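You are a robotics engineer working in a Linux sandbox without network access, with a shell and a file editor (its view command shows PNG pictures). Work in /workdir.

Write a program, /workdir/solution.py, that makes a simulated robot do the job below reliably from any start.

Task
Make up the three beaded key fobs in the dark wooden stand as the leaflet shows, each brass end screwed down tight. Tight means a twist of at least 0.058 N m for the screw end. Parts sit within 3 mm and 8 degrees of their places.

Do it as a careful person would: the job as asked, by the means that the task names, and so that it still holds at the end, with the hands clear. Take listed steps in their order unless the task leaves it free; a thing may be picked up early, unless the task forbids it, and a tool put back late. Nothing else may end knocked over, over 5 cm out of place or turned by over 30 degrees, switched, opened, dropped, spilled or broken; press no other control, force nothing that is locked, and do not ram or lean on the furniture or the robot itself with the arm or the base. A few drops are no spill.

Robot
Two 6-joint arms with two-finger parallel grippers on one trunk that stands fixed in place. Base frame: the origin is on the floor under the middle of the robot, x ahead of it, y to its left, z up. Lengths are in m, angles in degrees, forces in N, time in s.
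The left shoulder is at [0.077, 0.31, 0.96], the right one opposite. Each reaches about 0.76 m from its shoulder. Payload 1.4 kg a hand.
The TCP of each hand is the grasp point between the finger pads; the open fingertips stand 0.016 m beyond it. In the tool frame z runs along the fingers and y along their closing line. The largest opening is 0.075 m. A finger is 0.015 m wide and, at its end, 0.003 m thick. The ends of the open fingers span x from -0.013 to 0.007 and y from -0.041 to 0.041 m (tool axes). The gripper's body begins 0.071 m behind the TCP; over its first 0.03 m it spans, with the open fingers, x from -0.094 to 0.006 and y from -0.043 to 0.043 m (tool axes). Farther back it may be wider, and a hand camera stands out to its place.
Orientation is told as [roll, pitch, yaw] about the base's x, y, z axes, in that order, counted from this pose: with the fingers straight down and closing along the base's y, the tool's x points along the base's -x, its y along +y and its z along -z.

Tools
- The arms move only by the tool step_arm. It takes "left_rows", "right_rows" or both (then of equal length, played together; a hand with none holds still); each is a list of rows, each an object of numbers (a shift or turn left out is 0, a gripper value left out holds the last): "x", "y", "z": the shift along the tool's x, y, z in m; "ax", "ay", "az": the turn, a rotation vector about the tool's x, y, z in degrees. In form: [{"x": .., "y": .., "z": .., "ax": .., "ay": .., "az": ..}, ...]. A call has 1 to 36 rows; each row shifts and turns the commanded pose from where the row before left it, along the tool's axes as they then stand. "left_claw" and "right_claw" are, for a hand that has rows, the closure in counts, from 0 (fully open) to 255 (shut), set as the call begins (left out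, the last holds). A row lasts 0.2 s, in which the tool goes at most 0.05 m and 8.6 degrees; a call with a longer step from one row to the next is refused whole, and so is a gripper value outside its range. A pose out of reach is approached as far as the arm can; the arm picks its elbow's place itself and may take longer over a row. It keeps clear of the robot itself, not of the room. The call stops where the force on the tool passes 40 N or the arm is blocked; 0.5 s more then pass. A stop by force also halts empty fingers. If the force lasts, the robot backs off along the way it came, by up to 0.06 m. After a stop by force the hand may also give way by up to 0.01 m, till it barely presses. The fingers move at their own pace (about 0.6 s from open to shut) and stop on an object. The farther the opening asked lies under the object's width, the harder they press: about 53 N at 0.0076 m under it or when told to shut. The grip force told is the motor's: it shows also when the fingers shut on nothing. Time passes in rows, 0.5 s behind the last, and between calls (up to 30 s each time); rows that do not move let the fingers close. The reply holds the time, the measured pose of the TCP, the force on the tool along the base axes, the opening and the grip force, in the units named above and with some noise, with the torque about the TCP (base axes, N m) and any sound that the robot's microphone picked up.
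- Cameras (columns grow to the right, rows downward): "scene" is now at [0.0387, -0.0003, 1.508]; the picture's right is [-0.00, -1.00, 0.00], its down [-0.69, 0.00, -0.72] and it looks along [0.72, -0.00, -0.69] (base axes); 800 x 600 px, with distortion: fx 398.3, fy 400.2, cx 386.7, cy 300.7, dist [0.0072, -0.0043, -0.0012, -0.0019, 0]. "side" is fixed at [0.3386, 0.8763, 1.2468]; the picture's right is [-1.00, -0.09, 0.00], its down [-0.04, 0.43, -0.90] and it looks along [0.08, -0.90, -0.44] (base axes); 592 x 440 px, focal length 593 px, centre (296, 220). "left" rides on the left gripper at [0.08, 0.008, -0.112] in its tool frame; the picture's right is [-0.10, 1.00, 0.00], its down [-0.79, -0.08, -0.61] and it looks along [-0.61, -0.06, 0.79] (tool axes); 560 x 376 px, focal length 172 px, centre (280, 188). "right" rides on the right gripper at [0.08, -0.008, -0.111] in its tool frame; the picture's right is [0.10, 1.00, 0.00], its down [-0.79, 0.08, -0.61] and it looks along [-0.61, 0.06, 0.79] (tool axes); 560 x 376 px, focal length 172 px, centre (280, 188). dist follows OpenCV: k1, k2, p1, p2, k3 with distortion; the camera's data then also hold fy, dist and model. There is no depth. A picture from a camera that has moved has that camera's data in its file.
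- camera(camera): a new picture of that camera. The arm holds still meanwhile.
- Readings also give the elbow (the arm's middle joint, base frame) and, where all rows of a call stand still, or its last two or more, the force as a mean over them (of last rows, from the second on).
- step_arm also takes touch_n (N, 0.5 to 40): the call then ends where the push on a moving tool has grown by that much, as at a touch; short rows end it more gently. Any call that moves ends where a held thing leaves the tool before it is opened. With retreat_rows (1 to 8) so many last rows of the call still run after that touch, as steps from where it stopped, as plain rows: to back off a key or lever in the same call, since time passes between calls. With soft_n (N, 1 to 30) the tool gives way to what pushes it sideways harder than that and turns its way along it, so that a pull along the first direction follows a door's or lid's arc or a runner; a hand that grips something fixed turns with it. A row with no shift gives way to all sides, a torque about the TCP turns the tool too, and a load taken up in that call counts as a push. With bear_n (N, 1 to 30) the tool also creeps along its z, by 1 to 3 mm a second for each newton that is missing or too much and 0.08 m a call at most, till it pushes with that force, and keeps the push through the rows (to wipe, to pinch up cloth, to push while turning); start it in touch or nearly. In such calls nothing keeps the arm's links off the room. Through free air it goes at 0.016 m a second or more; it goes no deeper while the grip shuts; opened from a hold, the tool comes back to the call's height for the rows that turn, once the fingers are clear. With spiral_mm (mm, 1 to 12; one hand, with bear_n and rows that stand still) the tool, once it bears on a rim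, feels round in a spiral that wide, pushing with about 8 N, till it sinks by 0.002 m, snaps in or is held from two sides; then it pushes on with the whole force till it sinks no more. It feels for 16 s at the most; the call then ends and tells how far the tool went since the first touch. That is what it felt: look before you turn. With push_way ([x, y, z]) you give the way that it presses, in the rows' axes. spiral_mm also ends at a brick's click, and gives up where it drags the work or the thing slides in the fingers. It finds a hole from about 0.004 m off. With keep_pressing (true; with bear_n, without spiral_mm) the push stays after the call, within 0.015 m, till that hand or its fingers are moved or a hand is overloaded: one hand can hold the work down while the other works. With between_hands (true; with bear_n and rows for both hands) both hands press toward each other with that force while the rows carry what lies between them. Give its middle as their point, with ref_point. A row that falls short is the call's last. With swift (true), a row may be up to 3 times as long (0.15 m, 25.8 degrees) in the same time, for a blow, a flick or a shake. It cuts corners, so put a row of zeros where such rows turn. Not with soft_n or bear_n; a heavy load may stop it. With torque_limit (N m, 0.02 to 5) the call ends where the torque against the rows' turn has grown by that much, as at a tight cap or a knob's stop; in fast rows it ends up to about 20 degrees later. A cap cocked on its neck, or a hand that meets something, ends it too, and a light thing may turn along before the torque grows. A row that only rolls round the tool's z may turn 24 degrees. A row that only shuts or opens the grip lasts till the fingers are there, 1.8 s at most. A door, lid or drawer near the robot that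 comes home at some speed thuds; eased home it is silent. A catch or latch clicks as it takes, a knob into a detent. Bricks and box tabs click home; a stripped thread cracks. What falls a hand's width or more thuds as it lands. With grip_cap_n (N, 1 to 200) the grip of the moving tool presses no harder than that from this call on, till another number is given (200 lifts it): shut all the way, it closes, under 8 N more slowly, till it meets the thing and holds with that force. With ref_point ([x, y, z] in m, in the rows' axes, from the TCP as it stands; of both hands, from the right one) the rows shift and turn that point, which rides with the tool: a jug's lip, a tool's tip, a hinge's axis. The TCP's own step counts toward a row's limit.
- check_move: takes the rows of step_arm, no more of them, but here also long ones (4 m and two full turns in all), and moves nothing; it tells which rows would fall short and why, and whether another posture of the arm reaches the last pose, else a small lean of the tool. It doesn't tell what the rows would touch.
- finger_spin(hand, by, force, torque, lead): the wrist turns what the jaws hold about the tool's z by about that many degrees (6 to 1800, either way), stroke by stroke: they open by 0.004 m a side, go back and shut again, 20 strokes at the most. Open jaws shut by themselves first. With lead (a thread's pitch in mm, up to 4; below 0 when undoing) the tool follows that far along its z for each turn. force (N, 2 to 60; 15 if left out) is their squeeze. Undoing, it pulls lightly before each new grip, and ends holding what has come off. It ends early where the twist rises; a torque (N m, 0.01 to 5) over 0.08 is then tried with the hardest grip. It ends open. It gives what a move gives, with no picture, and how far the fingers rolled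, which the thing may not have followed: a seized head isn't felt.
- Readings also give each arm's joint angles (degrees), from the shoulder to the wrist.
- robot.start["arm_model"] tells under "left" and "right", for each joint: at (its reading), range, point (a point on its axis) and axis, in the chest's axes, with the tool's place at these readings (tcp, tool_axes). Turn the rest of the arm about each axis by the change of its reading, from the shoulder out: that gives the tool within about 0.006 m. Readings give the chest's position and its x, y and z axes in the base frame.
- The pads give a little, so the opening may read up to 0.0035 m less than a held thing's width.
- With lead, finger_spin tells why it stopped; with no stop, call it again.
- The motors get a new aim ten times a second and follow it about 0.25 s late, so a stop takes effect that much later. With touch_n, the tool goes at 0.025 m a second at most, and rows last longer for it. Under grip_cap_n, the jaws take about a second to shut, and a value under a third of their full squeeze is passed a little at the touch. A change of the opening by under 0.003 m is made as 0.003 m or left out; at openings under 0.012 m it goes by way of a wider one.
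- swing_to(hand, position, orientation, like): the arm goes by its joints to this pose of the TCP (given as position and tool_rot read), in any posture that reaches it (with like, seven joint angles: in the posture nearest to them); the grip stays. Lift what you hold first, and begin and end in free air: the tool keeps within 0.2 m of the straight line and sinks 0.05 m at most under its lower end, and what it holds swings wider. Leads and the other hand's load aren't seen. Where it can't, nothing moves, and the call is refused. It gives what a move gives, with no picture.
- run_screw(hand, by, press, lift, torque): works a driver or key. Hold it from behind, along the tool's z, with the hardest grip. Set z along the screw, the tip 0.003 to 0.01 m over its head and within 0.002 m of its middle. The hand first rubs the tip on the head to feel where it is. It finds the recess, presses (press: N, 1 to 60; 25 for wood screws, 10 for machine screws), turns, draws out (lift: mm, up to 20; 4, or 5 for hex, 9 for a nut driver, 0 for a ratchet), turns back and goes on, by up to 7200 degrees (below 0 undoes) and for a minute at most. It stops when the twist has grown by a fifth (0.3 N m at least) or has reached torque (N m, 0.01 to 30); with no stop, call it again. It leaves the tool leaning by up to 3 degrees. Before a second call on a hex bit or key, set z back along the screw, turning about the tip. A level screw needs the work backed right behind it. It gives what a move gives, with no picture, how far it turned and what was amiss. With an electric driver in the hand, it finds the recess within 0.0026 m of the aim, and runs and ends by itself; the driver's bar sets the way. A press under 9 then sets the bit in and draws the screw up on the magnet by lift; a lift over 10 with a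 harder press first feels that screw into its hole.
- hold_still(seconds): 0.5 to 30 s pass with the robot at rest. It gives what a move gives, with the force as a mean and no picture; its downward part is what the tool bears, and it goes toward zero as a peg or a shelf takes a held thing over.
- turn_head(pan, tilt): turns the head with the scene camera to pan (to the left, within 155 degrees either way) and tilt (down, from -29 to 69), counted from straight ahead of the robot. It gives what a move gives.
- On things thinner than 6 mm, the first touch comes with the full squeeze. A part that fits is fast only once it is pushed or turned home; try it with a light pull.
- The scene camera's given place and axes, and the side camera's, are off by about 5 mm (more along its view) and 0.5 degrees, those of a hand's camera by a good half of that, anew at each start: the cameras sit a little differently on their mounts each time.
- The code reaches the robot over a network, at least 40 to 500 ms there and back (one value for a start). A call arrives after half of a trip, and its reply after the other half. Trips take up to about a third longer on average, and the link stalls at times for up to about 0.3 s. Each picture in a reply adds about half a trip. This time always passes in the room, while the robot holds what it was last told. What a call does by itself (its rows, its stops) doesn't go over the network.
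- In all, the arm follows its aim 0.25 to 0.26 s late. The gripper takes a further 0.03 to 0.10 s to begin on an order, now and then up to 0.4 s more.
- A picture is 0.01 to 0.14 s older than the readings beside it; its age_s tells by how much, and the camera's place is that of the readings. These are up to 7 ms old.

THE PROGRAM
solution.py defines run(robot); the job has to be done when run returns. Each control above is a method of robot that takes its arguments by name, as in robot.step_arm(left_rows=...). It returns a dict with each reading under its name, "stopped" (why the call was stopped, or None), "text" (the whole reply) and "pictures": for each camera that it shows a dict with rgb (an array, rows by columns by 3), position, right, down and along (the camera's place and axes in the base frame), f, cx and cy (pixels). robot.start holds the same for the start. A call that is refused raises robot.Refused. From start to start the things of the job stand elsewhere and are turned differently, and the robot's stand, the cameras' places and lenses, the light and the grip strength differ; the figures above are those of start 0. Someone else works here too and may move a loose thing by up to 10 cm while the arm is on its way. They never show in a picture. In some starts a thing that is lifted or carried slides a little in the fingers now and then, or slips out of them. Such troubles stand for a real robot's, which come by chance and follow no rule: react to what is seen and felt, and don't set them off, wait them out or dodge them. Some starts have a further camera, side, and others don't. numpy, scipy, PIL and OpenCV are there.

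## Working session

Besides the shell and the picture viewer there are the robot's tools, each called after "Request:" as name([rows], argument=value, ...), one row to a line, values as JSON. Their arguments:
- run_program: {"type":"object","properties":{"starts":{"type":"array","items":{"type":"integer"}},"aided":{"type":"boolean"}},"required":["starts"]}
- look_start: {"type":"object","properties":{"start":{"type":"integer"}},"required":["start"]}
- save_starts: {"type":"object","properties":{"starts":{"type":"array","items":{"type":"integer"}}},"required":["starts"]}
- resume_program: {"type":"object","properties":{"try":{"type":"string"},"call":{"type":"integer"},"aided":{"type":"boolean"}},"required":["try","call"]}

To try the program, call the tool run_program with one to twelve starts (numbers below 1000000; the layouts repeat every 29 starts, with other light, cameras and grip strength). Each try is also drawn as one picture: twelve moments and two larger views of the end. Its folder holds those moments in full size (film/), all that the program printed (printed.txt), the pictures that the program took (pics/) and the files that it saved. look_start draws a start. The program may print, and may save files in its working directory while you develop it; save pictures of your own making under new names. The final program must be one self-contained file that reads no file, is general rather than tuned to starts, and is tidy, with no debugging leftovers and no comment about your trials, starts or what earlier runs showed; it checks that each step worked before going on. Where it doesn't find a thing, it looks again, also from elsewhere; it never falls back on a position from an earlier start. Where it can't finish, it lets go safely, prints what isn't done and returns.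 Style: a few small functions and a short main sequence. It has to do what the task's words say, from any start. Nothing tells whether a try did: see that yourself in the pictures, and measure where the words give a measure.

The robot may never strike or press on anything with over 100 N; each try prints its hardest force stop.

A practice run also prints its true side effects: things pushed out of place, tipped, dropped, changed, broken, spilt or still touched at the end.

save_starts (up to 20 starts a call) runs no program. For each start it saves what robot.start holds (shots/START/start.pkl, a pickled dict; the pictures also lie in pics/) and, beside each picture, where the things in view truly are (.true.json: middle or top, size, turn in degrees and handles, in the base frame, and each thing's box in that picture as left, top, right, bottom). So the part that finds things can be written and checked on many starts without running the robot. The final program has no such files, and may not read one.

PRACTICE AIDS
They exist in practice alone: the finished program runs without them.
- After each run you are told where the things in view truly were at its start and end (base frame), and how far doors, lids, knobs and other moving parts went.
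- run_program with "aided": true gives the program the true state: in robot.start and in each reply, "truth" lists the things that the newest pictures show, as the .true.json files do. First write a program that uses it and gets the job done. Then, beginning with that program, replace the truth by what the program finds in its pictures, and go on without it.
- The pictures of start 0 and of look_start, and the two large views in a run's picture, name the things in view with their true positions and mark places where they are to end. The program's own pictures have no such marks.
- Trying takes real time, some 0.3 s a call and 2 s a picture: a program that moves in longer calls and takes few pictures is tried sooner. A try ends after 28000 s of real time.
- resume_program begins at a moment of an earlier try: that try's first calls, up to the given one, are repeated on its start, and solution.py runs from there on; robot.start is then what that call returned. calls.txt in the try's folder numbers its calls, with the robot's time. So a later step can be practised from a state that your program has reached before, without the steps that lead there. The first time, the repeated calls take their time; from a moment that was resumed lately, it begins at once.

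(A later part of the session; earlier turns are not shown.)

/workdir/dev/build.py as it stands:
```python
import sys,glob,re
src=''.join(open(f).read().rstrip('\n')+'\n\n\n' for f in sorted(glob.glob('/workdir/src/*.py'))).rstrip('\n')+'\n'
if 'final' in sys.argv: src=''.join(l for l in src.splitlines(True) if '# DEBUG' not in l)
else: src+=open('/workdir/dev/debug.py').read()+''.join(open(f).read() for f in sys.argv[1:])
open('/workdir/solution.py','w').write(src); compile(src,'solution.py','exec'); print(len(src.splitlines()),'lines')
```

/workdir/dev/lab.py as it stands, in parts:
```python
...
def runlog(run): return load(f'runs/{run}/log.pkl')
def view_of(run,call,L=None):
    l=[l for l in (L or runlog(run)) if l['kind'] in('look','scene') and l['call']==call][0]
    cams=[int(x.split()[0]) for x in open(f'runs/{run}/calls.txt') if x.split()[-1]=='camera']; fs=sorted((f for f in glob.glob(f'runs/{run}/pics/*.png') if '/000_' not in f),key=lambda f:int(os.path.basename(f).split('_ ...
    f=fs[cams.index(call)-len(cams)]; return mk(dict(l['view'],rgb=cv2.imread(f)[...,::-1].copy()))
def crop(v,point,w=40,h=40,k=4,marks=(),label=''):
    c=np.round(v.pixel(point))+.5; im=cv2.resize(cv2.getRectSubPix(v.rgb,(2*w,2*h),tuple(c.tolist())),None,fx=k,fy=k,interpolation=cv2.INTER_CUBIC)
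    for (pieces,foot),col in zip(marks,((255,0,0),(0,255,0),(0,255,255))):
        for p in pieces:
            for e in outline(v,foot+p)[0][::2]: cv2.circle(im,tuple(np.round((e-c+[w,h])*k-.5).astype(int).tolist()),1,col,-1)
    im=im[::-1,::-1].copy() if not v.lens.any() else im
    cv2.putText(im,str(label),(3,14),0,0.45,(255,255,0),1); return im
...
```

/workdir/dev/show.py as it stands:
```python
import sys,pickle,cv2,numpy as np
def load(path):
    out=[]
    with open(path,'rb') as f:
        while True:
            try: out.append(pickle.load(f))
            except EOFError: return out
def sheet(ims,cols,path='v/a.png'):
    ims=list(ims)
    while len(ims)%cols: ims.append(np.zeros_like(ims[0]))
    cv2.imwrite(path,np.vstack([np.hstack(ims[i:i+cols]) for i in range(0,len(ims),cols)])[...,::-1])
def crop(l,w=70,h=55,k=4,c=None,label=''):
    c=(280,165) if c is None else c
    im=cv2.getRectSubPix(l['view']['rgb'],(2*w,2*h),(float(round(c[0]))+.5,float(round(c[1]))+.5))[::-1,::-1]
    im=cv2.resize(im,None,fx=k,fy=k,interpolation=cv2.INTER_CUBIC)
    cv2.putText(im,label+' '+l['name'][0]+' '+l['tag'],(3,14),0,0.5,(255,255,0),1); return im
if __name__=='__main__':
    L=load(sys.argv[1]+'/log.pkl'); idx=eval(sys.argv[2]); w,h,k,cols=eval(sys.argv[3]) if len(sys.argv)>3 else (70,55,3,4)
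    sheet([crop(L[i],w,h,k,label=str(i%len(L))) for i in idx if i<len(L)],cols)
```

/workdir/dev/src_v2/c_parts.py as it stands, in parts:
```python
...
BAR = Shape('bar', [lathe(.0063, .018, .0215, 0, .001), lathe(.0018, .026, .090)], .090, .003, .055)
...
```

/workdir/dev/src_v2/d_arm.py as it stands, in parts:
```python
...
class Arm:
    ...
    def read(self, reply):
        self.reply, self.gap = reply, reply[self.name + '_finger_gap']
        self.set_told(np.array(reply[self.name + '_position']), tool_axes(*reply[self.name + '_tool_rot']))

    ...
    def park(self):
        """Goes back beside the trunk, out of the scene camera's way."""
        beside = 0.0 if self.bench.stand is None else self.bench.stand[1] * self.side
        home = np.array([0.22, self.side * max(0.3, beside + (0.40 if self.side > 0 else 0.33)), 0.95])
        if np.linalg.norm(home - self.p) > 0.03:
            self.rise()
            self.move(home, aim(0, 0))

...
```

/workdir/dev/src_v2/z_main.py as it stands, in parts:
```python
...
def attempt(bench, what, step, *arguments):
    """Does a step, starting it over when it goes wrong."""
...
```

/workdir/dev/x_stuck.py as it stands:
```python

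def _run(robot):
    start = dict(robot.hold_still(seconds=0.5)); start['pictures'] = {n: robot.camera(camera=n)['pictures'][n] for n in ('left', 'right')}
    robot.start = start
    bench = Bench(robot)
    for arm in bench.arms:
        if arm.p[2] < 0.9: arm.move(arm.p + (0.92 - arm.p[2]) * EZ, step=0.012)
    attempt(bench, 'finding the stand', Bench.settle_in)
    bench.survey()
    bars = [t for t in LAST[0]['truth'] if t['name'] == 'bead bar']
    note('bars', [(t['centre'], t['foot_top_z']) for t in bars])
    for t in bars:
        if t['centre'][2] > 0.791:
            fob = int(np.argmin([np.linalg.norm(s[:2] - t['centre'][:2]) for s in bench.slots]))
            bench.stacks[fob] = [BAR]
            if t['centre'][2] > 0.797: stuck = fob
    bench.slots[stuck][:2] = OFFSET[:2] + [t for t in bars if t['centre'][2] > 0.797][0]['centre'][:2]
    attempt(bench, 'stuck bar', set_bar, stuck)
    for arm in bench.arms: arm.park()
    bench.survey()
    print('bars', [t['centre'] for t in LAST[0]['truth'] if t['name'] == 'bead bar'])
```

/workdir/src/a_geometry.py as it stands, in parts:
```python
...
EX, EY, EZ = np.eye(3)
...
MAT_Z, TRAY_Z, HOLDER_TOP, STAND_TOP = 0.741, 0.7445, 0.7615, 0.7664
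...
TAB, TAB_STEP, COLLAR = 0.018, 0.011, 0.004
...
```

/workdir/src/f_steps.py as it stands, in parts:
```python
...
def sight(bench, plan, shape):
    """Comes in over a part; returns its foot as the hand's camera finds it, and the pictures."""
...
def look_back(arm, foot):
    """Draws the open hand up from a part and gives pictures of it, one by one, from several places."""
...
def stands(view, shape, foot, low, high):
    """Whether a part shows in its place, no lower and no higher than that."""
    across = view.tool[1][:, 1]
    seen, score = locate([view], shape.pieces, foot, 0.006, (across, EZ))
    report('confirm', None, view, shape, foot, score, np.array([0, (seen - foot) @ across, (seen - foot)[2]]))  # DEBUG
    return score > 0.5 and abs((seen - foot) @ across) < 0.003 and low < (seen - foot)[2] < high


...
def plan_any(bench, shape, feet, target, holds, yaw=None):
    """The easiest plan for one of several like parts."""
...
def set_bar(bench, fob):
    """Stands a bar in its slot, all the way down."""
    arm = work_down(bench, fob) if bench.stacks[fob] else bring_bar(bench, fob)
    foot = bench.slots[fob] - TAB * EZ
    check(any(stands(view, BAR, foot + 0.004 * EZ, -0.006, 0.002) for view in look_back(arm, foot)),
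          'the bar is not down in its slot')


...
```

```bash
cd /workdir && cut -c1-900 runs/041_start136/notes.txt; python3 - <<'EOF'
import sys; sys.path.insert(0,'dev')
from show import load
L=load('runs/041_start136/log.pkl')
for l in L:
    if l['kind']=='look' and l['view'].get('truth'):
        t=[t for t in l['view']['truth'] if t['name']=='bead bar' and t['centre'][0]>0.45]
        if t and l['call']>35: print(l['call'],l['name'],l['gap'],{k:v for k,v in t[0].items() if k in('centre','tilt','turn','foot_top_z','yaw','turned')})
print(t[0])
EOF
```

```text
===== finding the stand t 111.6 111.6
call 3 offset [0. 0. 0.] 0
fingers right [ 0.36 -0.5   1.14]
anchor right [ -2. -17.] [ -2. -17.]
fingers left [ 0.18 -0.18  3.01]
anchor left [0. 0.] [0. 0.]
survey #55 holder (array([365.39, -48.5 ]), -12.5) orange orange white blue yellow green green black red yellow blue black white purple brown white brown
bars [([0.5, 0.084, 0.8], [0.755, 0.845]), ([0.375, -0.051, 0.789], [0.744, 0.834]), ([0.363, -0.1, 0.789], [0.744, 0.834])]
===== stuck bar t 136.8 162.0
call 55 offset [0. 0. 0.] 0
plan left cost 0.0 [500.   84.  755.4] headings -24 -24 tilt 31 hold 0.055 
  sight #61 bar score 0.77 [-4.2 -1.4  0. ] truth bead [-4.2 -1.4  0. ] tilt 0
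  sight #64 bar score 0.73 [-4.2 -1.9  0. ] truth bead [-4.2 -1.9  0. ] tilt 0
   trace (-0.7 2.3 11.6|1 -2 3) (0.7 0.5 10.4|0 -1 1) (1.4 -0.2 9.0|-1 -1 0) (0.3 -0.2 6.0|-1 -1 1) (0.2 -0.1 4.0|-1 -1 0) (-1.3 -0.5 -0.2|1 -0 2)
held [32.66  0.   61.94] aside 0.0643 gap 0.0026
   trace (-4.6 -0.9 4.5|3 0 -2) (-4.2 -1.0 4.4|5 1 -3) (-4.2 -0.8 4.2|7 1 -5) (-4.1 -0.7 3.9|8 1 -7) (-3.6 -0.3 3.9|10 2 -9) (-3.0 0.2 3.8|9 2 -9) (-2.2 0.2 3.6|9 3 -9) (-2.4 -0.1 3.9|10 5 -10) (-2.9 -0.5 3.7|10 6 -10) (-2.6 -0.8 3.6|10 8 -10) (-1.4 0.8 3.8|8 7 -10) (-1.5 0.9 3.8|9 8 -10) (-0.5 1.2 3.5|8 9 -10) (-1.0 -0.0 3.7|8 12 -10) (-1.5 -0.7 3.5|9 13 -10) (-1.1 -0.8 3.4|8 14 -11) (0.0 1.0 3.3|8 14 -11) (-0.0 2.6 -0.9|8 14 -7)
worked to 17.5604
  confirm #98 bar score 0.77 [ 0.  -3.1 -5.7] truth bead [ 0. -1.  4.] tilt 0
  confirm #101 bar score 0.74 [ 0.  -3.2 -6.8] truth bead [ 0. -1.  4.] tilt 0
  confirm #105 bar score 0.75 [ 0.  -0.8 -8.4] truth bead [ 0. -1.  4.] tilt 0
  confirm #108 bar score 0.66 [ 0.  -4.8 -6.9] truth bead [ 0. -1.  4.] tilt 0
TROUBLE stuck bar the bar is not down in its slot
===== stuck bar t 209.2 214.2
call 111 offset [0. 0. 0.] 0
plan right cost 1.2 [500.   84.  755.4] headings 48 48 tilt 40 hold 0.055 
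  sight #115 bar score 0.73 [-10.3  -2.8   0. ] truth bead [-10.3  -3.8   7. ] tilt 0
  sight #117 bar score 0.55 [-8.1 -2.2  0. ] truth bead [-8.1 -3.2  7. ] tilt 0
   trace (0.7 0.7 14.9|-0 0 2) (0.2 -0.9 11.3|-0 1 3) (0.7 -0.2 9.7|-1 1 2) (0.3 -0.8 7.6|-1 2 2) (0.3 -0.3 5.2|-1 2 2) (0.8 0.1 3.1|-2 2 1) (-0.7 -0.6 -0.4|-1 2 2)
held [38.74 -0.   57.05] aside -0.0893 gap 0.0028
   trace (-7.6 -1.8 5.0|4 0 -2) (-6.4 -2.9 4.4|6 2 -4) (-5.9 -3.2 4.5|9 4 -6) (-5.8 -3.2 4.2|11 6 -7) (-3.0 -1.1 4.4|12 6 -10) (-3.0 0.4 4.1|12 5 -10) (-2.5 2.2 4.0|11 5 -10) (-0.1 1.3 4.3|9 8 -10) (0.3 3.2 3.9|9 7 -10) (0.5 3.9 3.8|9 5 -10) (0.6 4.1 4.3|9 3 -11) (-0.2 4.5 4.1|10 2 -11) (-0.2 4.8 3.9|10 1 -11) (0.9 3.9 3.5|9 0 -10) (2.9 2.7 3.7|7 -0 -11) (3.5 2.8 4.5|6 -2 -12) (1.7 4.4 4.3|7 -4 -11) (0.8 4.7 3.8|7 -5 -11) (0.5 4.6 3.8|7 -6 -11) (2.3 2.9 4.6|5 -5 -12) (2.8 2.5 4.5|4 -7 -12) (2.9 2.3 4.0|3 -8 -11) (1.6 4.0 4.3|4 -11 -11) (0.2 3.5 3.8|4 -11 -11) (0.5 3.6 4.7|3 -12 -12) (1.6 1.7 3.8|2 -11 -11) (2.1 1.3 4.5|2 -12 -12) (2.0 0.7 4.1|1 -13 -11) (0.6 2.4 3.8|2 -16 -11) (-0.3 1.5 3.5|2 -16 -11) (-0.5 1.8 3.9|2 -17 -11) (0.9 -0.2 3.8|1 -16 -11) (0.8 -0.8 3.9|1 -17 -11) (0.6 -1.4 3.8|1 -18 -11) (-0.3 -0.4 3.8|2 -20 -11) (-1.1 -0.7 3.6|2 -21 -11) (-1.6 -0.8 4.5|3 -22 -12) (0.0 -2.4 4
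worked to 12.4054
  confirm #216 bar score 0.67 [ 0.   3.9 -5.6] truth bead [ 0. -1.  4.] tilt 0
  confirm #218 bar score 0.73 [ 0.   3.7 -6.1] truth bead [ 0. -1.  4.] tilt 0
  confirm #222 bar score 0.67 [ 0.   4.5 -7.4] truth bead [ 0. -1.  4.] tilt 0
  confirm #224 bar score 0.74 [ 0.   2.4 -8.4] truth bead [ 0. -1.  4.] tilt 0
TROUBLE stuck bar the bar is not down in its slot
===== stuck bar t 320.0 321.2
call 227 offset [0. 0. 0.] 0
plan right cost 4.5 [500.   84.  755.4] headings 18 18 tilt 43 hold 0.055 
  sight #230 bar score 0.65 [-9.8 -5.4  0. ] truth bead [-9.8 -6.4  7. ] tilt 0
  sight #233 bar score 0.68 [-8.3 -2.1  0. ] truth bead [-8.3 -3.1  7. ] tilt 0
   trace (0.5 1.1 11.6|-0 -1 0) (0.2 0.6 10.2|0 -1 -1) (-0.2 0.3 7.2|0 -1 -0) (0.0 0.3 5.3|0 -1 -1) (0.8 -0.0 2.7|-1 -1 -1) (0.3 -0.5 0.4|-1 -1 -1)
held [41.79 -0.   54.43] aside -0.1657 gap 0.0028
   trace (-8.1 -2.2 4.6|4 1 -2) (-7.9 -2.1 4.4|8 1 -4) (-7.5 -1.9 4.1|12 2 -5) (-6.1 -1.2 4.3|14 2 -8) (-4.8 -0.8 4.0|16 2 -9) (-2.8 0.4 4.3|15 2 -10) (-1.7 1.2 3.9|14 3 -10) (0.2 -0.4 4.1|13 5 -10) (0.7 -0.0 4.5|12 6 -11) (0.9 -0.1 4.5|12 7 -11) (-0.8 2.1 4.3|13 5 -11) (-0.8 2.4 4.1|13 7 -11) (-0.9 2.7 4.1|13 8 -11) (0.8 0.8 3.7|11 11 -11) (1.1 0.8 3.8|11 12 -11) (1.0 0.8 3.4|11 12 -11) (-0.4 3.0 3.8|12 11 -11) (-0.3 3.2 3.9|12 10 -11) (-0.3 3.7 4.0|11 9 -11) (1.6 1.1 4.0|10 11 -11) (1.8 0.8 3.8|10 9 -11) (1.9 0.5 3.9|9 9 -11) (0.3 2.5 4.5|10 5 -12) (0.1 2.9 4.2|10 4 -11) (-0.0 3.1 4.1|10 3 -11) (1.7 1.0 4.2|8 4 -11) (2.0 0.2 3.6|8 3 -11) (2.2 -0.1 4.1|7 3 -11) (0.6 1.8 3.9|8 -0 -11) (-0.1 1.9 3.7|8 -1 -11) (0.1 2.2 4.0|8 -2 -11) (1.6 0.2 4.2|6 -1 -12) (1.8 -0.5 3.7|5 -2 -11) (1.9 -0.7 3.8|5 -3 -11) (0.7 0.6 3.5|5 -6 -11) (0.4 1.5 4.4|6 -7 -12) (0.3 1.4 3.7|5 -8 -11) (1.6 -0.5 3.7|4 -7 
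worked to 12.0044
  confirm #365 bar score 0.81 [ 0.   1.9 -5.6] truth bead [ 0. -1.  4.] tilt 0
survey #369 holder (array([365.29, -50.23]), -12.6) black orange orange white blue yellow green green black red yellow blue black white purple brown brown
36 left 0.075 {'centre': [0.5, 0.084, 0.8], 'yaw': -91.0, 'tilt': 0, 'foot_top_z': [0.755, 0.845]}
39 left 0.075 {'centre': [0.5, 0.084, 0.8], 'yaw': -91.0, 'tilt': 0, 'foot_top_z': [0.755, 0.845]}
42 left 0.075 {'centre': [0.5, 0.084, 0.8], 'yaw': -91.0, 'tilt': 0, 'foot_top_z': [0.755, 0.845]}
45 left 0.075 {'centre': [0.5, 0.084, 0.8], 'yaw': -91.0, 'tilt': 0, 'foot_top_z': [0.755, 0.845]}
49 left 0.075 {'centre': [0.5, 0.084, 0.8], 'yaw': -91.0, 'tilt': 0, 'foot_top_z': [0.755, 0.845]}
52 left 0.075 {'centre': [0.5, 0.084, 0.8], 'yaw': -91.0, 'tilt': 0, 'foot_top_z': [0.755, 0.845]}
61 left 0.038 {'centre': [0.5, 0.084, 0.8], 'yaw': -91.0, 'tilt': 0, 'foot_top_z': [0.755, 0.845]}
64 left 0.038 {'centre': [0.5, 0.084, 0.8], 'yaw': -91.0, 'tilt': 0, 'foot_top_z': [0.755, 0.845]}
74 left 0.0026 {'centre': [0.5, 0.084, 0.8], 'yaw': -91.0, 'tilt': 0, 'foot_top_z': [0.755, 0.846]}
98 left 0.0276 {'centre': [0.5, 0.085, 0.793], 'yaw': -90.0, 'tilt': 0, 'foot_top_z': [0.748, 0.838]}
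101 left 0.0276 {'centre': [0.5, 0.085, 0.793], 'yaw': -90.0, 'tilt': 0, 'foot_top_z': [0.748, 0.838]}
105 left 0.0276 {'centre': [0.5, 0.085, 0.793], 'yaw': -90.0, 'tilt': 0, 'foot_top_z': [0.748, 0.838]}
108 left 0.0276 {'centre': [0.5, 0.085, 0.793], 'yaw': -90.0, 'tilt': 0, 'foot_top_z': [0.748, 0.838]}
115 right 0.0382 {'centre': [0.5, 0.085, 0.793], 'yaw': -90.0, 'tilt': 0, 'foot_top_z': [0.748, 0.838]}
117 right 0.0382 {'centre': [0.5, 0.085, 0.793], 'yaw': -90.0, 'tilt': 0, 'foot_top_z': [0.748, 0.838]}
128 right 0.0028 {'centre': [0.5, 0.086, 0.793], 'yaw': -90.0, 'tilt': 0, 'foot_top_z': [0.748, 0.839]}
216 right 0.0278 {'centre': [0.5, 0.085, 0.793], 'yaw': -90.0, 'tilt': 0, 'foot_top_z': [0.748, 0.838]}
218 right 0.0278 {'centre': [0.5, 0.085, 0.793], 'yaw': -90.0, 'tilt': 0, 'foot_top_z': [0.748, 0.838]}
222 right 0.0278 {'centre': [0.5, 0.085, 0.793], 'yaw': -90.0, 'tilt': 0, 'foot_top_z': [0.748, 0.838]}
224 right 0.0278 {'centre': [0.5, 0.085, 0.793], 'yaw': -90.0, 'tilt': 0, 'foot_top_z': [0.748, 0.838]}
230 right 0.0378 {'centre': [0.5, 0.085, 0.793], 'yaw': -90.0, 'tilt': 0, 'foot_top_z': [0.748, 0.838]}
233 right 0.0378 {'centre': [0.5, 0.085, 0.793], 'yaw': -90.0, 'tilt': 0, 'foot_top_z': [0.748, 0.838]}
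242 right 0.0028 {'centre': [0.5, 0.085, 0.793], 'yaw': -90.0, 'tilt': 0, 'foot_top_z': [0.748, 0.839]}
365 right 0.0278 {'centre': [0.5, 0.085, 0.793], 'yaw': -92.0, 'tilt': 0, 'foot_top_z': [0.748, 0.838]}
{'name': 'bead bar', 'centre': [0.5, 0.085, 0.793], 'size': [0.014, 0.013, 0.09], 'yaw': -92.0, 'tilt': 0, 'foot_top_z': [0.748, 0.838]}
```

```bash
cd /workdir && python3 - <<'EOF'
p='dev/x_stuck.py'; s=open(p).read()
s=s.replace("    attempt(bench, 'stuck bar'","""    slot = bench.slots[stuck]; plan = plan_any(bench, BAR, [slot - TAB_STEP * EZ], slot - TAB * EZ, [BAR.hold])
    slot[:2] = sight(bench, plan, BAR)[0][:2]
    print('passes while stuck:', any(stands(view, BAR, slot - (TAB - 0.004) * EZ, -0.006, 0.002) for view in look_back(plan.arm, slot - TAB * EZ)))
    plan.arm.park()
    attempt(bench, 'stuck bar'""")
open(p,'w').write(s)
EOF
python3 dev/build.py dev/x_stuck.py
```

```text
1432 lines
```

Request:
resume_program(try="runs/040_start136", call=106, aided=true)

```text
start 136: the program ran to its end; ended at 224 s after 119 calls; force stops 0; side effects: none; picture: runs/042_start136/film.png
truly, at the start (base frame, m): bead bar middle [0.388, -0.003, 0.789], turned -104.0 degrees; bead bar middle [0.376, -0.051, 0.789], turned -104.0 degrees; bead bar middle [0.364, -0.1, 0.789], turned -104.0 degrees; black disc bead middle [0.504, 0.296, 0.749], turned 95.0 degrees; orange barrel bead middle [0.339, -0.208, 0.751], turned 75.0 degrees; white disc bead middle [0.378, -0.266, 0.749], turned 75.0 degrees; orange barrel bead middle [0.328, -0.257, 0.751], turned 75.0 degrees; black disc bead middle [0.457, 0.289, 0.749], turned 95.0 degrees; blue barrel bead middle [0.384, -0.223, 0.751], turned 75.0 degrees; white barrel bead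 middle [0.508, 0.245, 0.751], turned 95.0 degrees; red barrel bead middle [0.461, 0.243, 0.751], turned 95.0 degrees; blue barrel bead middle [0.483, -0.243, 0.751], turned 75.0 degrees; green barrel bead middle [0.41, 0.235, 0.751], turned 95.0 degrees; yellow barrel bead middle [0.466, -0.292, 0.751], turned 75.0 degrees; brown barrel bead middle [0.555, 0.303, 0.751], turned 95.0 degrees; green barrel bead middle [0.431, -0.231, 0.751], turned 75.0 degrees
truly, at the end (base frame, m): bead bar middle [0.5, 0.085, 0.793], turned -91.0 degrees; bead bar middle [0.375, -0.051, 0.789], turned -103.0 degrees; bead bar middle [0.363, -0.1, 0.789], turned -103.0 degrees; black disc bead middle [0.504, 0.296, 0.749], turned 95.0 degrees; orange barrel bead middle [0.339, -0.208, 0.751], turned 75.0 degrees; white disc bead middle [0.378, -0.266, 0.749], turned 75.0 degrees; orange barrel bead middle [0.328, -0.257, 0.751], turned 75.0 degrees; black disc bead middle [0.457, 0.289, 0.749], turned 95.0 degrees; blue barrel bead middle [0.384, -0.223, 0.751], turned 75.0 degrees; white barrel bead middle [0.508, 0.245, 0.751], turned 95.0 degrees; red barrel bead middle [0.461, 0.243, 0.751], turned 95.0 degrees; blue barrel bead middle [0.483, -0.243, 0.751], turned 75.0 degrees; green barrel bead middle [0.41, 0.235, 0.751], turned 95.0 degrees; yellow barrel bead middle [0.466, -0.292, 0.751], turned 75.0 degrees; brown barrel bead middle [0.555, 0.303, 0.751], turned 95.0 degrees; green barrel bead middle [0.431, -0.231, 0.751], turned 75.0 degrees
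passes while stuck: True
bars [[0.5, 0.085, 0.793], [0.375, -0.051, 0.789], [0.363, -0.1, 0.789]]
```

Request:
resume_program(try="runs/024_start34", call=198, aided=true)

```text
start 34: the program ran to its end; ended at 370 s after 91 calls; force stops 0; side effects: none; picture: runs/043_start34/film.png
truly, at the start (base frame, m): bead bar middle [0.434, 0.002, 0.789], turned -95.0 degrees; bead bar middle [0.429, -0.048, 0.789], turned -95.0 degrees; bead bar middle [0.425, -0.098, 0.789], turned -95.0 degrees; black disc bead middle [0.542, 0.327, 0.749], turned 113.0 degrees; orange barrel bead middle [0.389, -0.279, 0.751], turned 111.0 degrees; white disc bead middle [0.454, -0.303, 0.749], turned 111.0 degrees; orange barrel bead middle [0.409, -0.325, 0.751], turned 111.0 degrees; black disc bead middle [0.499, 0.304, 0.749], turned 113.0 degrees; blue barrel bead middle [0.434, -0.265, 0.751], turned 111.0 degrees; white barrel bead middle [0.562, 0.279, 0.751], turned 113.0 degrees; red barrel bead middle [0.518, 0.262, 0.751], turned 113.0 degrees; blue barrel bead middle [0.525, -0.222, 0.751], turned 111.0 degrees; green barrel bead middle [0.472, 0.238, 0.751], turned 113.0 degrees; yellow barrel bead middle [0.54, -0.272, 0.751], turned 111.0 degrees; brown barrel bead middle [0.588, 0.349, 0.751], turned 113.0 degrees; green barrel bead middle [0.476, -0.243, 0.751], turned 111.0 degrees
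truly, at the end (base frame, m): bead bar middle [0.55, 0.084, 0.793], turned -90.0 degrees; bead bar middle [0.55, 0.01, 0.793], turned -90.0 degrees; bead bar middle [0.55, -0.065, 0.793], turned -89.0 degrees; black disc bead middle [0.542, 0.327, 0.749], turned 113.0 degrees; orange barrel bead middle [0.389, -0.279, 0.751], turned 111.0 degrees; white disc bead middle [0.454, -0.303, 0.749], turned 111.0 degrees; orange barrel bead middle [0.409, -0.325, 0.751], turned 111.0 degrees; black disc bead middle [0.499, 0.304, 0.749], turned 113.0 degrees; blue barrel bead middle [0.434, -0.265, 0.751], turned 111.0 degrees; white barrel bead middle [0.562, 0.279, 0.751], turned 113.0 degrees; red barrel bead middle [0.518, 0.262, 0.751], turned 113.0 degrees; blue barrel bead middle [0.525, -0.222, 0.751], turned 111.0 degrees; green barrel bead middle [0.472, 0.238, 0.751], turned 113.0 degrees; yellow barrel bead middle [0.54, -0.272, 0.751], turned 111.0 degrees; brown barrel bead middle [0.588, 0.349, 0.751], turned 113.0 degrees; green barrel bead middle [0.476, -0.243, 0.751], turned 111.0 degrees
passes while stuck: True
bars [[0.55, 0.084, 0.793], [0.55, 0.01, 0.793], [0.55, -0.065, 0.793]]
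```

Request:
resume_program(try="runs/030_start62", call=195, aided=true)

```text
start 62: the program ran to its end; ended at 396 s after 99 calls; force stops 0; side effects: none; picture: runs/044_start62/film.png
truly, at the start (base frame, m): bead bar middle [0.508, 0.083, 0.789], turned -89.0 degrees; bead bar middle [0.51, 0.033, 0.789], turned -89.0 degrees; bead bar middle [0.511, -0.017, 0.789], turned -89.0 degrees; black disc bead middle [0.574, 0.238, 0.749], turned 85.0 degrees; orange barrel bead middle [0.443, -0.336, 0.751], turned 117.0 degrees; white disc bead middle [0.511, -0.352, 0.749], turned 117.0 degrees; orange barrel bead middle [0.468, -0.379, 0.751], turned 117.0 degrees; black disc bead middle [0.527, 0.239, 0.749], turned 85.0 degrees; blue barrel bead middle [0.487, -0.316, 0.751], turned 117.0 degrees; white barrel bead middle [0.569, 0.187, 0.751], turned 85.0 degrees; red barrel bead middle [0.522, 0.193, 0.751], turned 85.0 degrees; blue barrel bead middle [0.573, -0.264, 0.751], turned 117.0 degrees; green barrel bead middle [0.471, 0.194, 0.751], turned 85.0 degrees; yellow barrel bead middle [0.593, -0.312, 0.751], turned 117.0 degrees; brown barrel bead middle [0.625, 0.235, 0.751], turned 85.0 degrees; green barrel bead middle [0.527, -0.29, 0.751], turned 117.0 degrees
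truly, at the end (base frame, m): bead bar middle [0.6, 0.034, 0.793], turned -90.0 degrees; bead bar middle [0.6, -0.115, 0.793], turned -87.0 degrees; bead bar middle [0.6, -0.04, 0.793], turned -90.0 degrees; black disc bead middle [0.574, 0.238, 0.749], turned 85.0 degrees; orange barrel bead middle [0.443, -0.336, 0.751], turned 117.0 degrees; white disc bead middle [0.511, -0.352, 0.749], turned 117.0 degrees; orange barrel bead middle [0.468, -0.379, 0.751], turned 117.0 degrees; black disc bead middle [0.527, 0.239, 0.749], turned 85.0 degrees; blue barrel bead middle [0.487, -0.316, 0.751], turned 117.0 degrees; white barrel bead middle [0.569, 0.187, 0.751], turned 85.0 degrees; red barrel bead middle [0.522, 0.193, 0.751], turned 85.0 degrees; blue barrel bead middle [0.573, -0.264, 0.751], turned 117.0 degrees; green barrel bead middle [0.471, 0.194, 0.751], turned 85.0 degrees; yellow barrel bead middle [0.593, -0.312, 0.751], turned 117.0 degrees; brown barrel bead middle [0.625, 0.235, 0.751], turned 85.0 degrees; green barrel bead middle [0.527, -0.29, 0.751], turned 117.0 degrees
passes while stuck: False
bars [[0.6, 0.034, 0.793], [0.6, -0.115, 0.793], [0.6, -0.04, 0.793]]
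```

```bash
cd /workdir && for r in 042_start136 043_start34 044_start62; do echo == $r; grep -E "confirm|sight|worked|plan|TROUBLE" runs/$r/notes.txt | cut -c1-140; done
```

```text
== 042_start136
plan left cost 0.0 [500.   84.  755.4] headings -24 -24 tilt 31 hold 0.055 
  sight #59 bar score 0.79 [-4.1 -1.6  0. ] truth bead [-4.1 -1.6  0. ] tilt 0
  sight #62 bar score 0.75 [-3.7 -1.9  0. ] truth bead [-3.7 -1.9  0. ] tilt 0
  confirm #65 bar score 0.75 [ 0.  -0.6  3.3] truth bead [-3.7 -1.9 -3. ] tilt 0
  confirm #68 bar score 0.69 [ 0.  -0.6  2.5] truth bead [-3.7 -1.9 -3. ] tilt 0
  confirm #71 bar score 0.73 [ 0.  -0.3  2. ] truth bead [-3.7 -1.9 -3. ] tilt 0
  confirm #74 bar score 0.65 [ 0.  -0.3  2. ] truth bead [-3.7 -1.9 -3. ] tilt 0
plan left cost 0.0 [496.3  82.1 755.4] headings -24 -24 tilt 31 hold 0.055 
  sight #79 bar score 0.81 [0.4 0.2 0. ] truth bead [-3.3 -1.7  0. ] tilt 0
  sight #82 bar score 0.77 [-0.2 -0.1  0. ] truth bead [-3.9 -2.   0. ] tilt 0
worked to 16.7734
  confirm #115 bar score 0.74 [ 0.   0.5 -3.5] truth bead [-3.7 -2.9  4. ] tilt 0
== 043_start34
plan right cost 0.0 [550.  -64.  755.4] headings 24 24 tilt 31 hold 0.055 
  sight #55 bar score 0.76 [ 5.2 -1.6  0. ] truth bead [ 5.2 -1.6  0. ] tilt 0
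  sight #58 bar score 0.71 [ 5.6 -1.3  0. ] truth bead [ 5.6 -1.3  0. ] tilt 0
  confirm #60 bar score 0.70 [0.  0.3 2.6] truth bead [ 5.6 -1.3 -3. ] tilt 0
  confirm #62 bar score 0.69 [0.  0.8 1.8] truth bead [ 5.6 -1.3 -3. ] tilt 0
plan right cost 0.0 [555.6 -65.3 755.4] headings 24 24 tilt 31 hold 0.055 
  sight #66 bar score 0.76 [-0.8 -0.5  0. ] truth bead [ 4.8 -1.8  0. ] tilt 0
  sight #70 bar score 0.70 [-0.7 -0.2  0. ] truth bead [ 4.9 -1.5  0. ] tilt 0
worked to 16.8538
  confirm #87 bar score 0.74 [ 0.  -0.9 -3.9] truth bead [ 5.6 -0.3  4. ] tilt 0
== 044_start62
plan right cost 0.2 [ 600.  -114.   755.4] headings 18 18 tilt 37 hold 0.055 
  sight #56 bar score 0.72 [-3.2  3.6  0. ] truth bead [-3.2  3.6  0. ] tilt 0
  sight #58 bar score 0.69 [-3.3  3.8  0. ] truth bead [-3.3  3.8  0. ] tilt 0
  confirm #61 bar score 0.72 [0.  0.5 3.5] truth bead [-3.3  3.8 -3. ] tilt 0
  confirm #64 bar score 0.69 [0.  0.5 2.6] truth bead [-3.3  3.8 -3. ] tilt 0
  confirm #67 bar score 0.65 [0.  0.8 3.2] truth bead [-3.3  3.8 -3. ] tilt 0
  confirm #70 bar score 0.68 [ 0.  -0.4  2.8] truth bead [-3.3  3.8 -3. ] tilt 0
plan right cost 0.2 [ 596.7 -110.2  755.4] headings 18 18 tilt 37 hold 0.055 
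  sight #75 bar score 0.73 [ 0.4 -0.5  0. ] truth bead [-2.9  3.3  0. ] tilt 0
  sight #77 bar score 0.73 [0.  0.1 0. ] truth bead [-3.3  3.9  0. ] tilt 0
worked to 17.2877
  confirm #95 bar score 0.71 [ 0.   0.2 -2.3] truth bead [-3.3  4.8  4. ] tilt 0
```

```bash
cd /workdir && sed -i 's/foot + 0.004 \* EZ, -0.006, 0.002)/foot + 0.004 * EZ, -0.006, 0.001)/' src/f_steps.py && sed -i 's/-0.006, 0.002)/-0.006, 0.001)/' dev/x_stuck.py && grep -n "0.004 \* EZ, -0.006" src/f_steps.py; for r in $(ls runs | cut -c1-3 | sort -u | tail -24); do echo "$r: $(ls -d runs/${r}_* | wc -l) tries"; done | tr '\n' ' '; echo; grep -H -E "slipped|stopped|Giving|CRASH|not show|missing|catch|not go|not down" runs/0[234]*/printed.txt | cut -c6-150 | awk -F: '{print $1": "$2":"$3}' | sort | uniq -c | sed 's/\/printed.txt//' | cut -c1-150 | tail -70; cat dev/x_slip.py
```

```text
211:    check(any(stands(view, BAR, foot + 0.004 * EZ, -0.006, 0.001) for view in look_back(arm, foot)),
021: 6 tries 022: 8 tries 023: 12 tries 024: 12 tries 025: 4 tries 026: 2 tries 027: 2 tries 028: 1 tries 029: 2 tries 030: 12 tries 031: 1 tries 032: 1 tries 033: 1 tries 034: 12 tries 035: 12 tries 036: 6 tries 037: 6 tries 038: 6 tries 039: 12 tries 040: 12 tries 041: 1 tries 042: 1 tries 043: 1 tries 044: 1 tries 
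      1 021_start0: CRASH  'a place is out of reach'):
      1 023_start15: brass end 3: the arm was stopped
      2 023_start15: brass end 3: the brass end does not catch the thread
      1 023_start17: brass end 2: the arm was stopped
      1 023_start37: brass end 3: the brass end does not catch the thread
      1 025_start18: bar 3: the bar does not go into its slot
      1 029_start34: bead on: the bead does not show on its bar
      1 029_start44: bead on: the bead does not show on its bar
      1 031_start59: <run_path>.Trouble: the arm was stopped
      1 031_start59: CRASH     ~~~~~^^^^^^^^^^^^^^^^^^^^^^^^^^^^^^^^^^^^^^^^^^^^^^^^^^^^^^^^^^^^^^^^^^^^^^^^^^^^^^^^^:
      1 036_start1: bead 4 of fob 2: the arm was stopped
      1 036_start6: bead 4 of fob 1: the bead does not show on its bar
      1 037_start1: CRASH pen('log.pkl', 'ab') as f: pickle.dump(d, f)
      1 037_start3: CRASH pen('log.pkl', 'ab') as f: pickle.dump(d, f)
      1 037_start4: CRASH pen('log.pkl', 'ab') as f: pickle.dump(d, f)
      1 037_start5: CRASH pen('log.pkl', 'ab') as f: pickle.dump(d, f)
      1 037_start6: CRASH pen('log.pkl', 'ab') as f: pickle.dump(d, f)
      1 040_start135: brass end 3: the arm was stopped
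      1 040_start136: Giving up, as bar 1 does not stand right in its slot. Not done: bar 1, bar 2, bar 3, bead 1 of fob 1, bead 1 of fob 2, b
      2 041_start136: stuck bar: the bar is not down in its slot

FAULT = [None]
def lose(arm):
    FAULT[0] = None; note('LOSE at', arm.place_of(arm.held) * 1000)
    arm.send([], AJAR, wait=3); arm.move(arm.p + 0.0 * EZ); arm.gap = 0.0
    raise Trouble('the arm was stopped')
_follow_held, _creep, _travel = follow_held, Arm.creep, Arm.travel
def follow_held(arm):
    v = _follow_held(arm)
    if FAULT[0] == 'high' and arm.place_of(arm.held)[2] > 0.85: lose(arm)
    if FAULT[0] == 'low' and 0.84 < arm.place_of(arm.held)[2] < 0.856: lose(arm)
    return v
def creep(self, point, *a, **k):
    ok = _creep(self, point, *a, **k)
    if FAULT[0] == 'on' and self.held is not None and self.place_of(point)[2] > 0.82: lose(self)
    return ok
def travel(self, point, goal, rot, **k):
    if FAULT[0] == 'way' and self.held is not None:
        self.rise(point); here = self.place_of(point); FAULT[0] = None
        rows = self.rows_through([self.joints_for(self.p + (np.r_[goal[:2], here[2]] - here) * s, self.rot) for s in (0.15, 0.3, 0.45, 0.6)])
        self.read(self.robot.step_arm(**{self.name + '_rows': rows[:2]}))
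        self.read(self.robot.step_arm(**{self.name + '_rows': rows[2:], self.name + '_claw': 205})); self.gap = 0.0
        self.send([], AJAR, wait=2); self.gap = 0.0
        raise Trouble('the arm was stopped')
    return _travel(self, point, goal, rot, **k)
Arm.creep, Arm.travel = creep, travel
def _run(robot):
    bench = Bench(robot)
    try:
        attempt(bench, 'finding the stand', Bench.settle_in)
        attempt(bench, 'bar', set_bar, 1)
        for fault, bead in zip(('low', 'on', 'way', 'high'), FOBS[1]):
            FAULT[0] = fault
            attempt(bench, 'bead ' + fault, add_bead, 1, *bead)
        FAULT[0] = None
        bench.survey(); spots = bench.free_spots()
        plan, spot = min(((plan_carry(bench, arm, bench.ends[0], spot, END.hold), spot) for arm in bench.arms for spot in spots[::5]), key=lambda o: o[0].cost)
        grasp(plan, END, sight(bench, plan, END)[0]); put_down(plan.arm, spot, plan.second)
        survey = bench.survey
        def blind(): survey(); bench.ends = []
        bench.survey = blind
        attempt(bench, 'end', add_end, 1)
    except Unfinished as reason:
        print('The fobs are not finished:', reason)
    for arm in bench.arms:
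        free_hand(arm)
    bench.survey()
```

```bash
cd /workdir && for r in 023_start15 023_start17; do echo == $r; grep -n -B9 -A6 "TROUBLE.*stopped" runs/$r/notes.txt | cut -c1-220; done; grep -l "left the tool" runs/*/notes.txt runs/*/printed.txt 2>/dev/null | head
```

```text
== 023_start15
439-call 1342 offset [8.95 6.1  0.  ] 40
440-survey #1344 holder (array([388.88, -44.42]), -33.7) yellow purple
441-plan right cost 1.2 [392.77 -13.36 761.5 ] headings 42 24 tilt 31 hold 0.005 
442-  sight #1347 end score 0.73 [0.5 0.8 0. ] 
443-  sight #1350 end score 0.63 [0.5 0.9 0. ] 
444-   trace (-0.8 -0.9 9.1|1 1 1) (-0.2 -0.4 5.7|1 1 1) (-0.3 0.0 3.9|1 0 1) (0.9 1.4 2.4|-0 -1 -0) (0.1 -0.0 -0.4|-0 -0 0)
445-held [ 5.94 -0.   17.62] aside -0.0017 gap 0.0152
446-first stroke 61.0 -19.0 31.0
447-STOPPED stopped in row 6 (right hand): the held thing left the tool; the commanded pose is now the measured one
448:TROUBLE brass end 3 the arm was stopped
449-===== brass end 3 t 2001.9 2003.2
450-call 1363 offset [8.95 6.1  0.  ] 40
451-survey #1365 holder (array([385.54, -42.69]), -33.7) yellow purple
452-plan right cost 1.2 [389.42 -11.63 761.5 ] headings 42 24 tilt 31 hold 0.005 
453-  sight #1370 end score 0.42 [-16.8   8.4   0. ] 
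454-  sight #1372 end score 0.40 [-22.1   3.5   0. ] 
== 023_start17
294-call 945 offset [ 7.65 -3.    0.  ] 40
295-survey #948 holder (array([444.59, -63.17]), 11.9) yellow purple
296-plan left cost 1.2 [425.12 -38.65 761.5 ] headings -42 -30 tilt 31 hold 0.005 
297-  sight #952 end score 0.76 [0.4 0.6 0. ] 
298-  sight #955 end score 0.73 [0.7 0.7 0. ] 
299-   trace (0.4 1.8 7.7|-1 -1 -0) (1.6 0.5 5.7|-2 -0 -1) (0.2 0.1 3.2|-2 -0 -1) (-1.0 1.2 -1.9|-1 -2 2)
300-held [ 5.67  0.   18.9 ] aside 0.1961 gap 0.0153
301-first stroke 14.5 -65.5 31.0
302-STOPPED stopped in row 7 (left hand): the held thing left the tool; the commanded pose is now the measured one
303:TROUBLE brass end 2 the arm was stopped
304-===== brass end 2 t 1485.8 1493.5
305-call 968 offset [ 7.65 -3.    0.  ] 40
306-survey #970 holder (array([444.51, -63.18]), 11.9) yellow purple
307-plan left cost 1.3 [435.34 -87.59 761.5 ] headings -48 -30 tilt 31 hold 0.005 
308-  sight #974 end score 0.71 [-0.3  0.8  0. ] 
309-  sight #977 end score 0.71 [-0.1  0.8  0. ] 
runs/022_start6/notes.txt
runs/023_start15/notes.txt
runs/023_start17/notes.txt
runs/031_start59/notes.txt
runs/034_start67/notes.txt
runs/036_start1/notes.txt
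```

```bash
cd /workdir && for r in 022_start6 034_start67; do echo == $r; grep -n -B7 -A8 "left the tool" runs/$r/notes.txt | cut -c1-200; done; echo; sed -n 452,500p runs/023_start15/notes.txt | grep -v trace | cut -c1-160; python3 - <<'EOF'
import sys; sys.path.insert(0,'/workdir/dev')
exec(open('dev/lab.py').read())
ims=[]
for run,calls in (('023_start15',(1344,1365)),('023_start17',(948,970))):
    L=runlog(run)
    for c in calls:
        v=view_of(run,c,L); st=[l for l in L if l['kind']=='store' and l['call']<=c][-1]
        ims.append(crop(v,np.r_[st['bench']['holder'][0],HOLDER_TOP],w=70,h=45,k=5,label=run+' %d'%c))
sheet(ims,2)
EOF
```

```text
== 022_start6
335-stroke [-0.57 -0.74 -0.98] [-0.74  1.08  1.24] gap 0.0149 by 101.7192 [-0.01, -0.05, 0.03] 
336-stroke [-0.71 -1.04 -0.27] [-0.53  1.05 -1.91] gap 0.0149 by 101.3666 [-0.01, -0.03, 0.08] 
337-stroke [-0.22  0.18  0.24] [ 0.2   1.88 -0.83] gap 0.0149 by 101.6777 [0.0, -0.04, 0.1] 
338-stroke [ 0.52 -0.71  1.07] [-0.99 -0.75  1.5 ] gap 0.0149 by 101.559 [-0.05, -0.02, 0.06] 
339-stroke [-0.46  0.75  0.44] [-0.1  -0.1   1.79] gap 0.0149 by 101.2443 [-0.04, -0.03, 0.05] 
340-stroke [ 0.32  0.66 -0.58] [-1.14 -2.58  0.97] gap 0.0149 by 101.3464 [-0.05, -0.05, 0.01] 
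341-stroke [ 0.62 -0.33  0.64] [-1.28 -0.05 -1.1 ] gap 0.0149 by 101.4761 [-0.01, -0.03, 0.04] 
342:STOPPED stopped in row 1 (left hand): the held thing left the tool; the commanded pose is now the measured one
343-stroke [0.28 0.31 1.28] [3.84 0.8  7.37] gap 0.0 by -0.1247 [0.01, 0.02, 0.02] 
344-TROUBLE tightening brass end 1 the brass end is not between the fingers
345-===== tightening brass end 1 t 1245.7 1253.6
346-call 857 offset [ 4.5 -2.4  0. ] 41
347-strokes left 58 36 -66
348-  end on #864 end score 0.48 [-3.7 -1.8 -3. ] 
349-STOPPED stopped in row 23 (left hand): the torque grew by the amount asked; the commanded pose is now the measured one
350-stroke [-0.66 -0.49  0.09] [-0.76  0.41  1.81] gap 0.0149 by 86.2203 [0.07, 0.08, -0.02] 
--
399-TROUBLE tightening brass end 1 the brass end is not between the fingers
400-===== tightening brass end 1 t 1470.0 1476.7
401-call 981 offset [ 4.5 -2.4  0. ] 41
402-strokes left 58 36 -66
403-  end on #988 end score 0.51 [ 0.3 -0.5 -3. ] 
404-STOPPED stopped in row 9 (left hand): the torque grew by the amount asked; the commanded pose is now the measured one
405-stroke [-0.25  0.23 -0.55] [-1.18 -0.54 -0.11] gap 0.0149 by 5.8916 [-0.07, -0.07, 0.06] 
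406:STOPPED stopped in row 1 (left hand): the held thing left the tool; the commanded pose is now the measured one
407-stroke [ 1.28  0.87 -0.6 ] [4.41 1.13 6.76] gap 0.0 by -0.4817 [-0.03, 0.01, -0.02] 
408-TROUBLE tightening brass end 1 the brass end is not between the fingers
409-===== tightening brass end 1 t 1502.8 1510.4
410-call 1000 offset [ 4.5 -2.4  0. ] 41
411-strokes left 58 36 -66
412-  end on #1007 end score 0.50 [ 0.8 -0.4 -3. ] 
413-STOPPED stopped in row 8 (left hand): the torque grew by the amount asked; the commanded pose is now the measured one
414-stroke [ 1.74 -1.17  4.82] [-0.08 -0.46  1.59] gap 0.0149 by 2.9393 [-0.06, -0.03, 0.01] 
--
420-stroke [0.27 0.51 0.77] [ 0.55  0.05 -1.36] gap 0.0149 by 2.1837 [-0.01, -0.03, 0.01] 
421-STOPPED stopped in row 8 (left hand): the torque grew by the amount asked; the commanded pose is now the measured one
422-stroke [0.17 0.58 0.75] [ 0.67  0.92 -1.58] gap 0.0149 by 1.7402 [-0.07, -0.01, 0.01] 
423-STOPPED stopped in row 8 (left hand): the torque grew by the amount asked; the commanded pose is now the measured one
424-stroke [ 0.2  -0.    0.23] [ 0.06 -0.24 -2.69] gap 0.0149 by 2.2305 [0.03, 0.04, 0.04] 
425-STOPPED stopped in row 8 (left hand): the torque grew by the amount asked; the commanded pose is now the measured one
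426-stroke [0.46 0.67 1.23] [ 0.62  0.41 -0.29] gap 0.0149 by 2.4772 [-0.02, -0.02, 0.04] 
427:STOPPED stopped in row 4 (left hand): the held thing left the tool; the commanded pose is now the measured one
428-stroke [-0.41  0.33  0.81] [4.23 0.63 8.47] gap 0.0 by -0.4035 [0.03, 0.0, 0.01] 
429-TROUBLE tightening brass end 1 the brass end is not between the fingers
== 034_start67
282-stroke [0.77 0.07 1.26] [ 1.07 -3.68  0.97] gap 0.0 by 83.7014 [0.06, -0.03, 0.03] 
283-stroke [0.44 1.28 4.09] [-0.57 -0.47  1.24] gap 0.0148 by 83.5362 [0.03, 0.1, 0.07] 
284-stroke [ 0.07 -0.39 -0.97] [ 0.48 -0.57 -0.8 ] gap 0.0148 by 83.4349 [-0.1, 0.04, 0.09] 
285-STOPPED stopped in row 10 (right hand): the torque grew by the amount asked; the commanded pose is now the measured one
286-stroke [-1.03  0.74 -0.19] [ 1.11  1.7  -0.34] gap 0.0148 by 26.5507 [-0.04, -0.04, 0.02] 
287-STOPPED stopped in row 8 (right hand): the torque grew by the amount asked; the commanded pose is now the measured one
288-stroke [-0.86 -0.18 -0.45] [ 0.74  0.69 -2.63] gap 0.0151 by 6.6283 [-0.04, -0.07, -0.03] 
289:STOPPED stopped in row 10 (right hand): the held thing left the tool; the commanded pose is now the measured one
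290-stroke [-0.21  0.84  1.  ] [2.84 0.86 9.7 ] gap 0.0 by 29.618 [0.01, 0.0, 0.03] 
291-stroke [ 0.08  0.75 -0.14] [-0.98 -1.35  1.17] gap 0.0148 by 29.1112 [0.05, 0.0, 0.2] 
292-total 2211.368 [np.float64(-1.0), np.float64(-1.0)]
293-  confirm #863 end score 0.70 [ 0.   0.8 -0.4] 
294-===== brass end 2 t 1161.5 773.7
295-call 863 offset [  2.95 -11.9    0.  ] 40
296-survey #866 holder (array([ 386.66, -176.99]), 3.0) yellow purple
297-plan right cost 1.3 [ 377.5 -246.   761.5] headings 12 24 tilt 31 hold 0.005 

plan right cost 1.2 [389.42 -11.63 761.5 ] headings 42 24 tilt 31 hold 0.005 
  sight #1370 end score 0.42 [-16.8   8.4   0. ] 
  sight #1372 end score 0.40 [-22.1   3.5   0. ] 
TROUBLE brass end 3 the fingers did not close on the end
===== brass end 3 t 2029.6 2030.9
call 1382 offset [8.95 6.1  0.  ] 40
survey #1384 holder (array([388.  , -44.12]), -33.5) yellow purple
plan right cost 1.2 [391.77 -13.04 761.5 ] headings 42 24 tilt 31 hold 0.005 
  sight #1388 end score 0.38 [-5.9  4.9  0. ] 
TROUBLE brass end 3 no end is where it was seen
===== brass end 3 t 2044.8 2046.1
call 1392 offset [8.95 6.1  0.  ] 40
survey #1394 holder (array([388.08, -44.13]), -33.7) yellow purple
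plan right cost 1.2 [391.96 -13.07 761.5 ] headings 42 24 tilt 31 hold 0.005 
  sight #1397 end score 0.44 [-17.3  13.    0. ] 
  sight #1399 end score 0.34 [-17.2  14.7   0. ] 
TROUBLE brass end 3 no end is where it was seen
```

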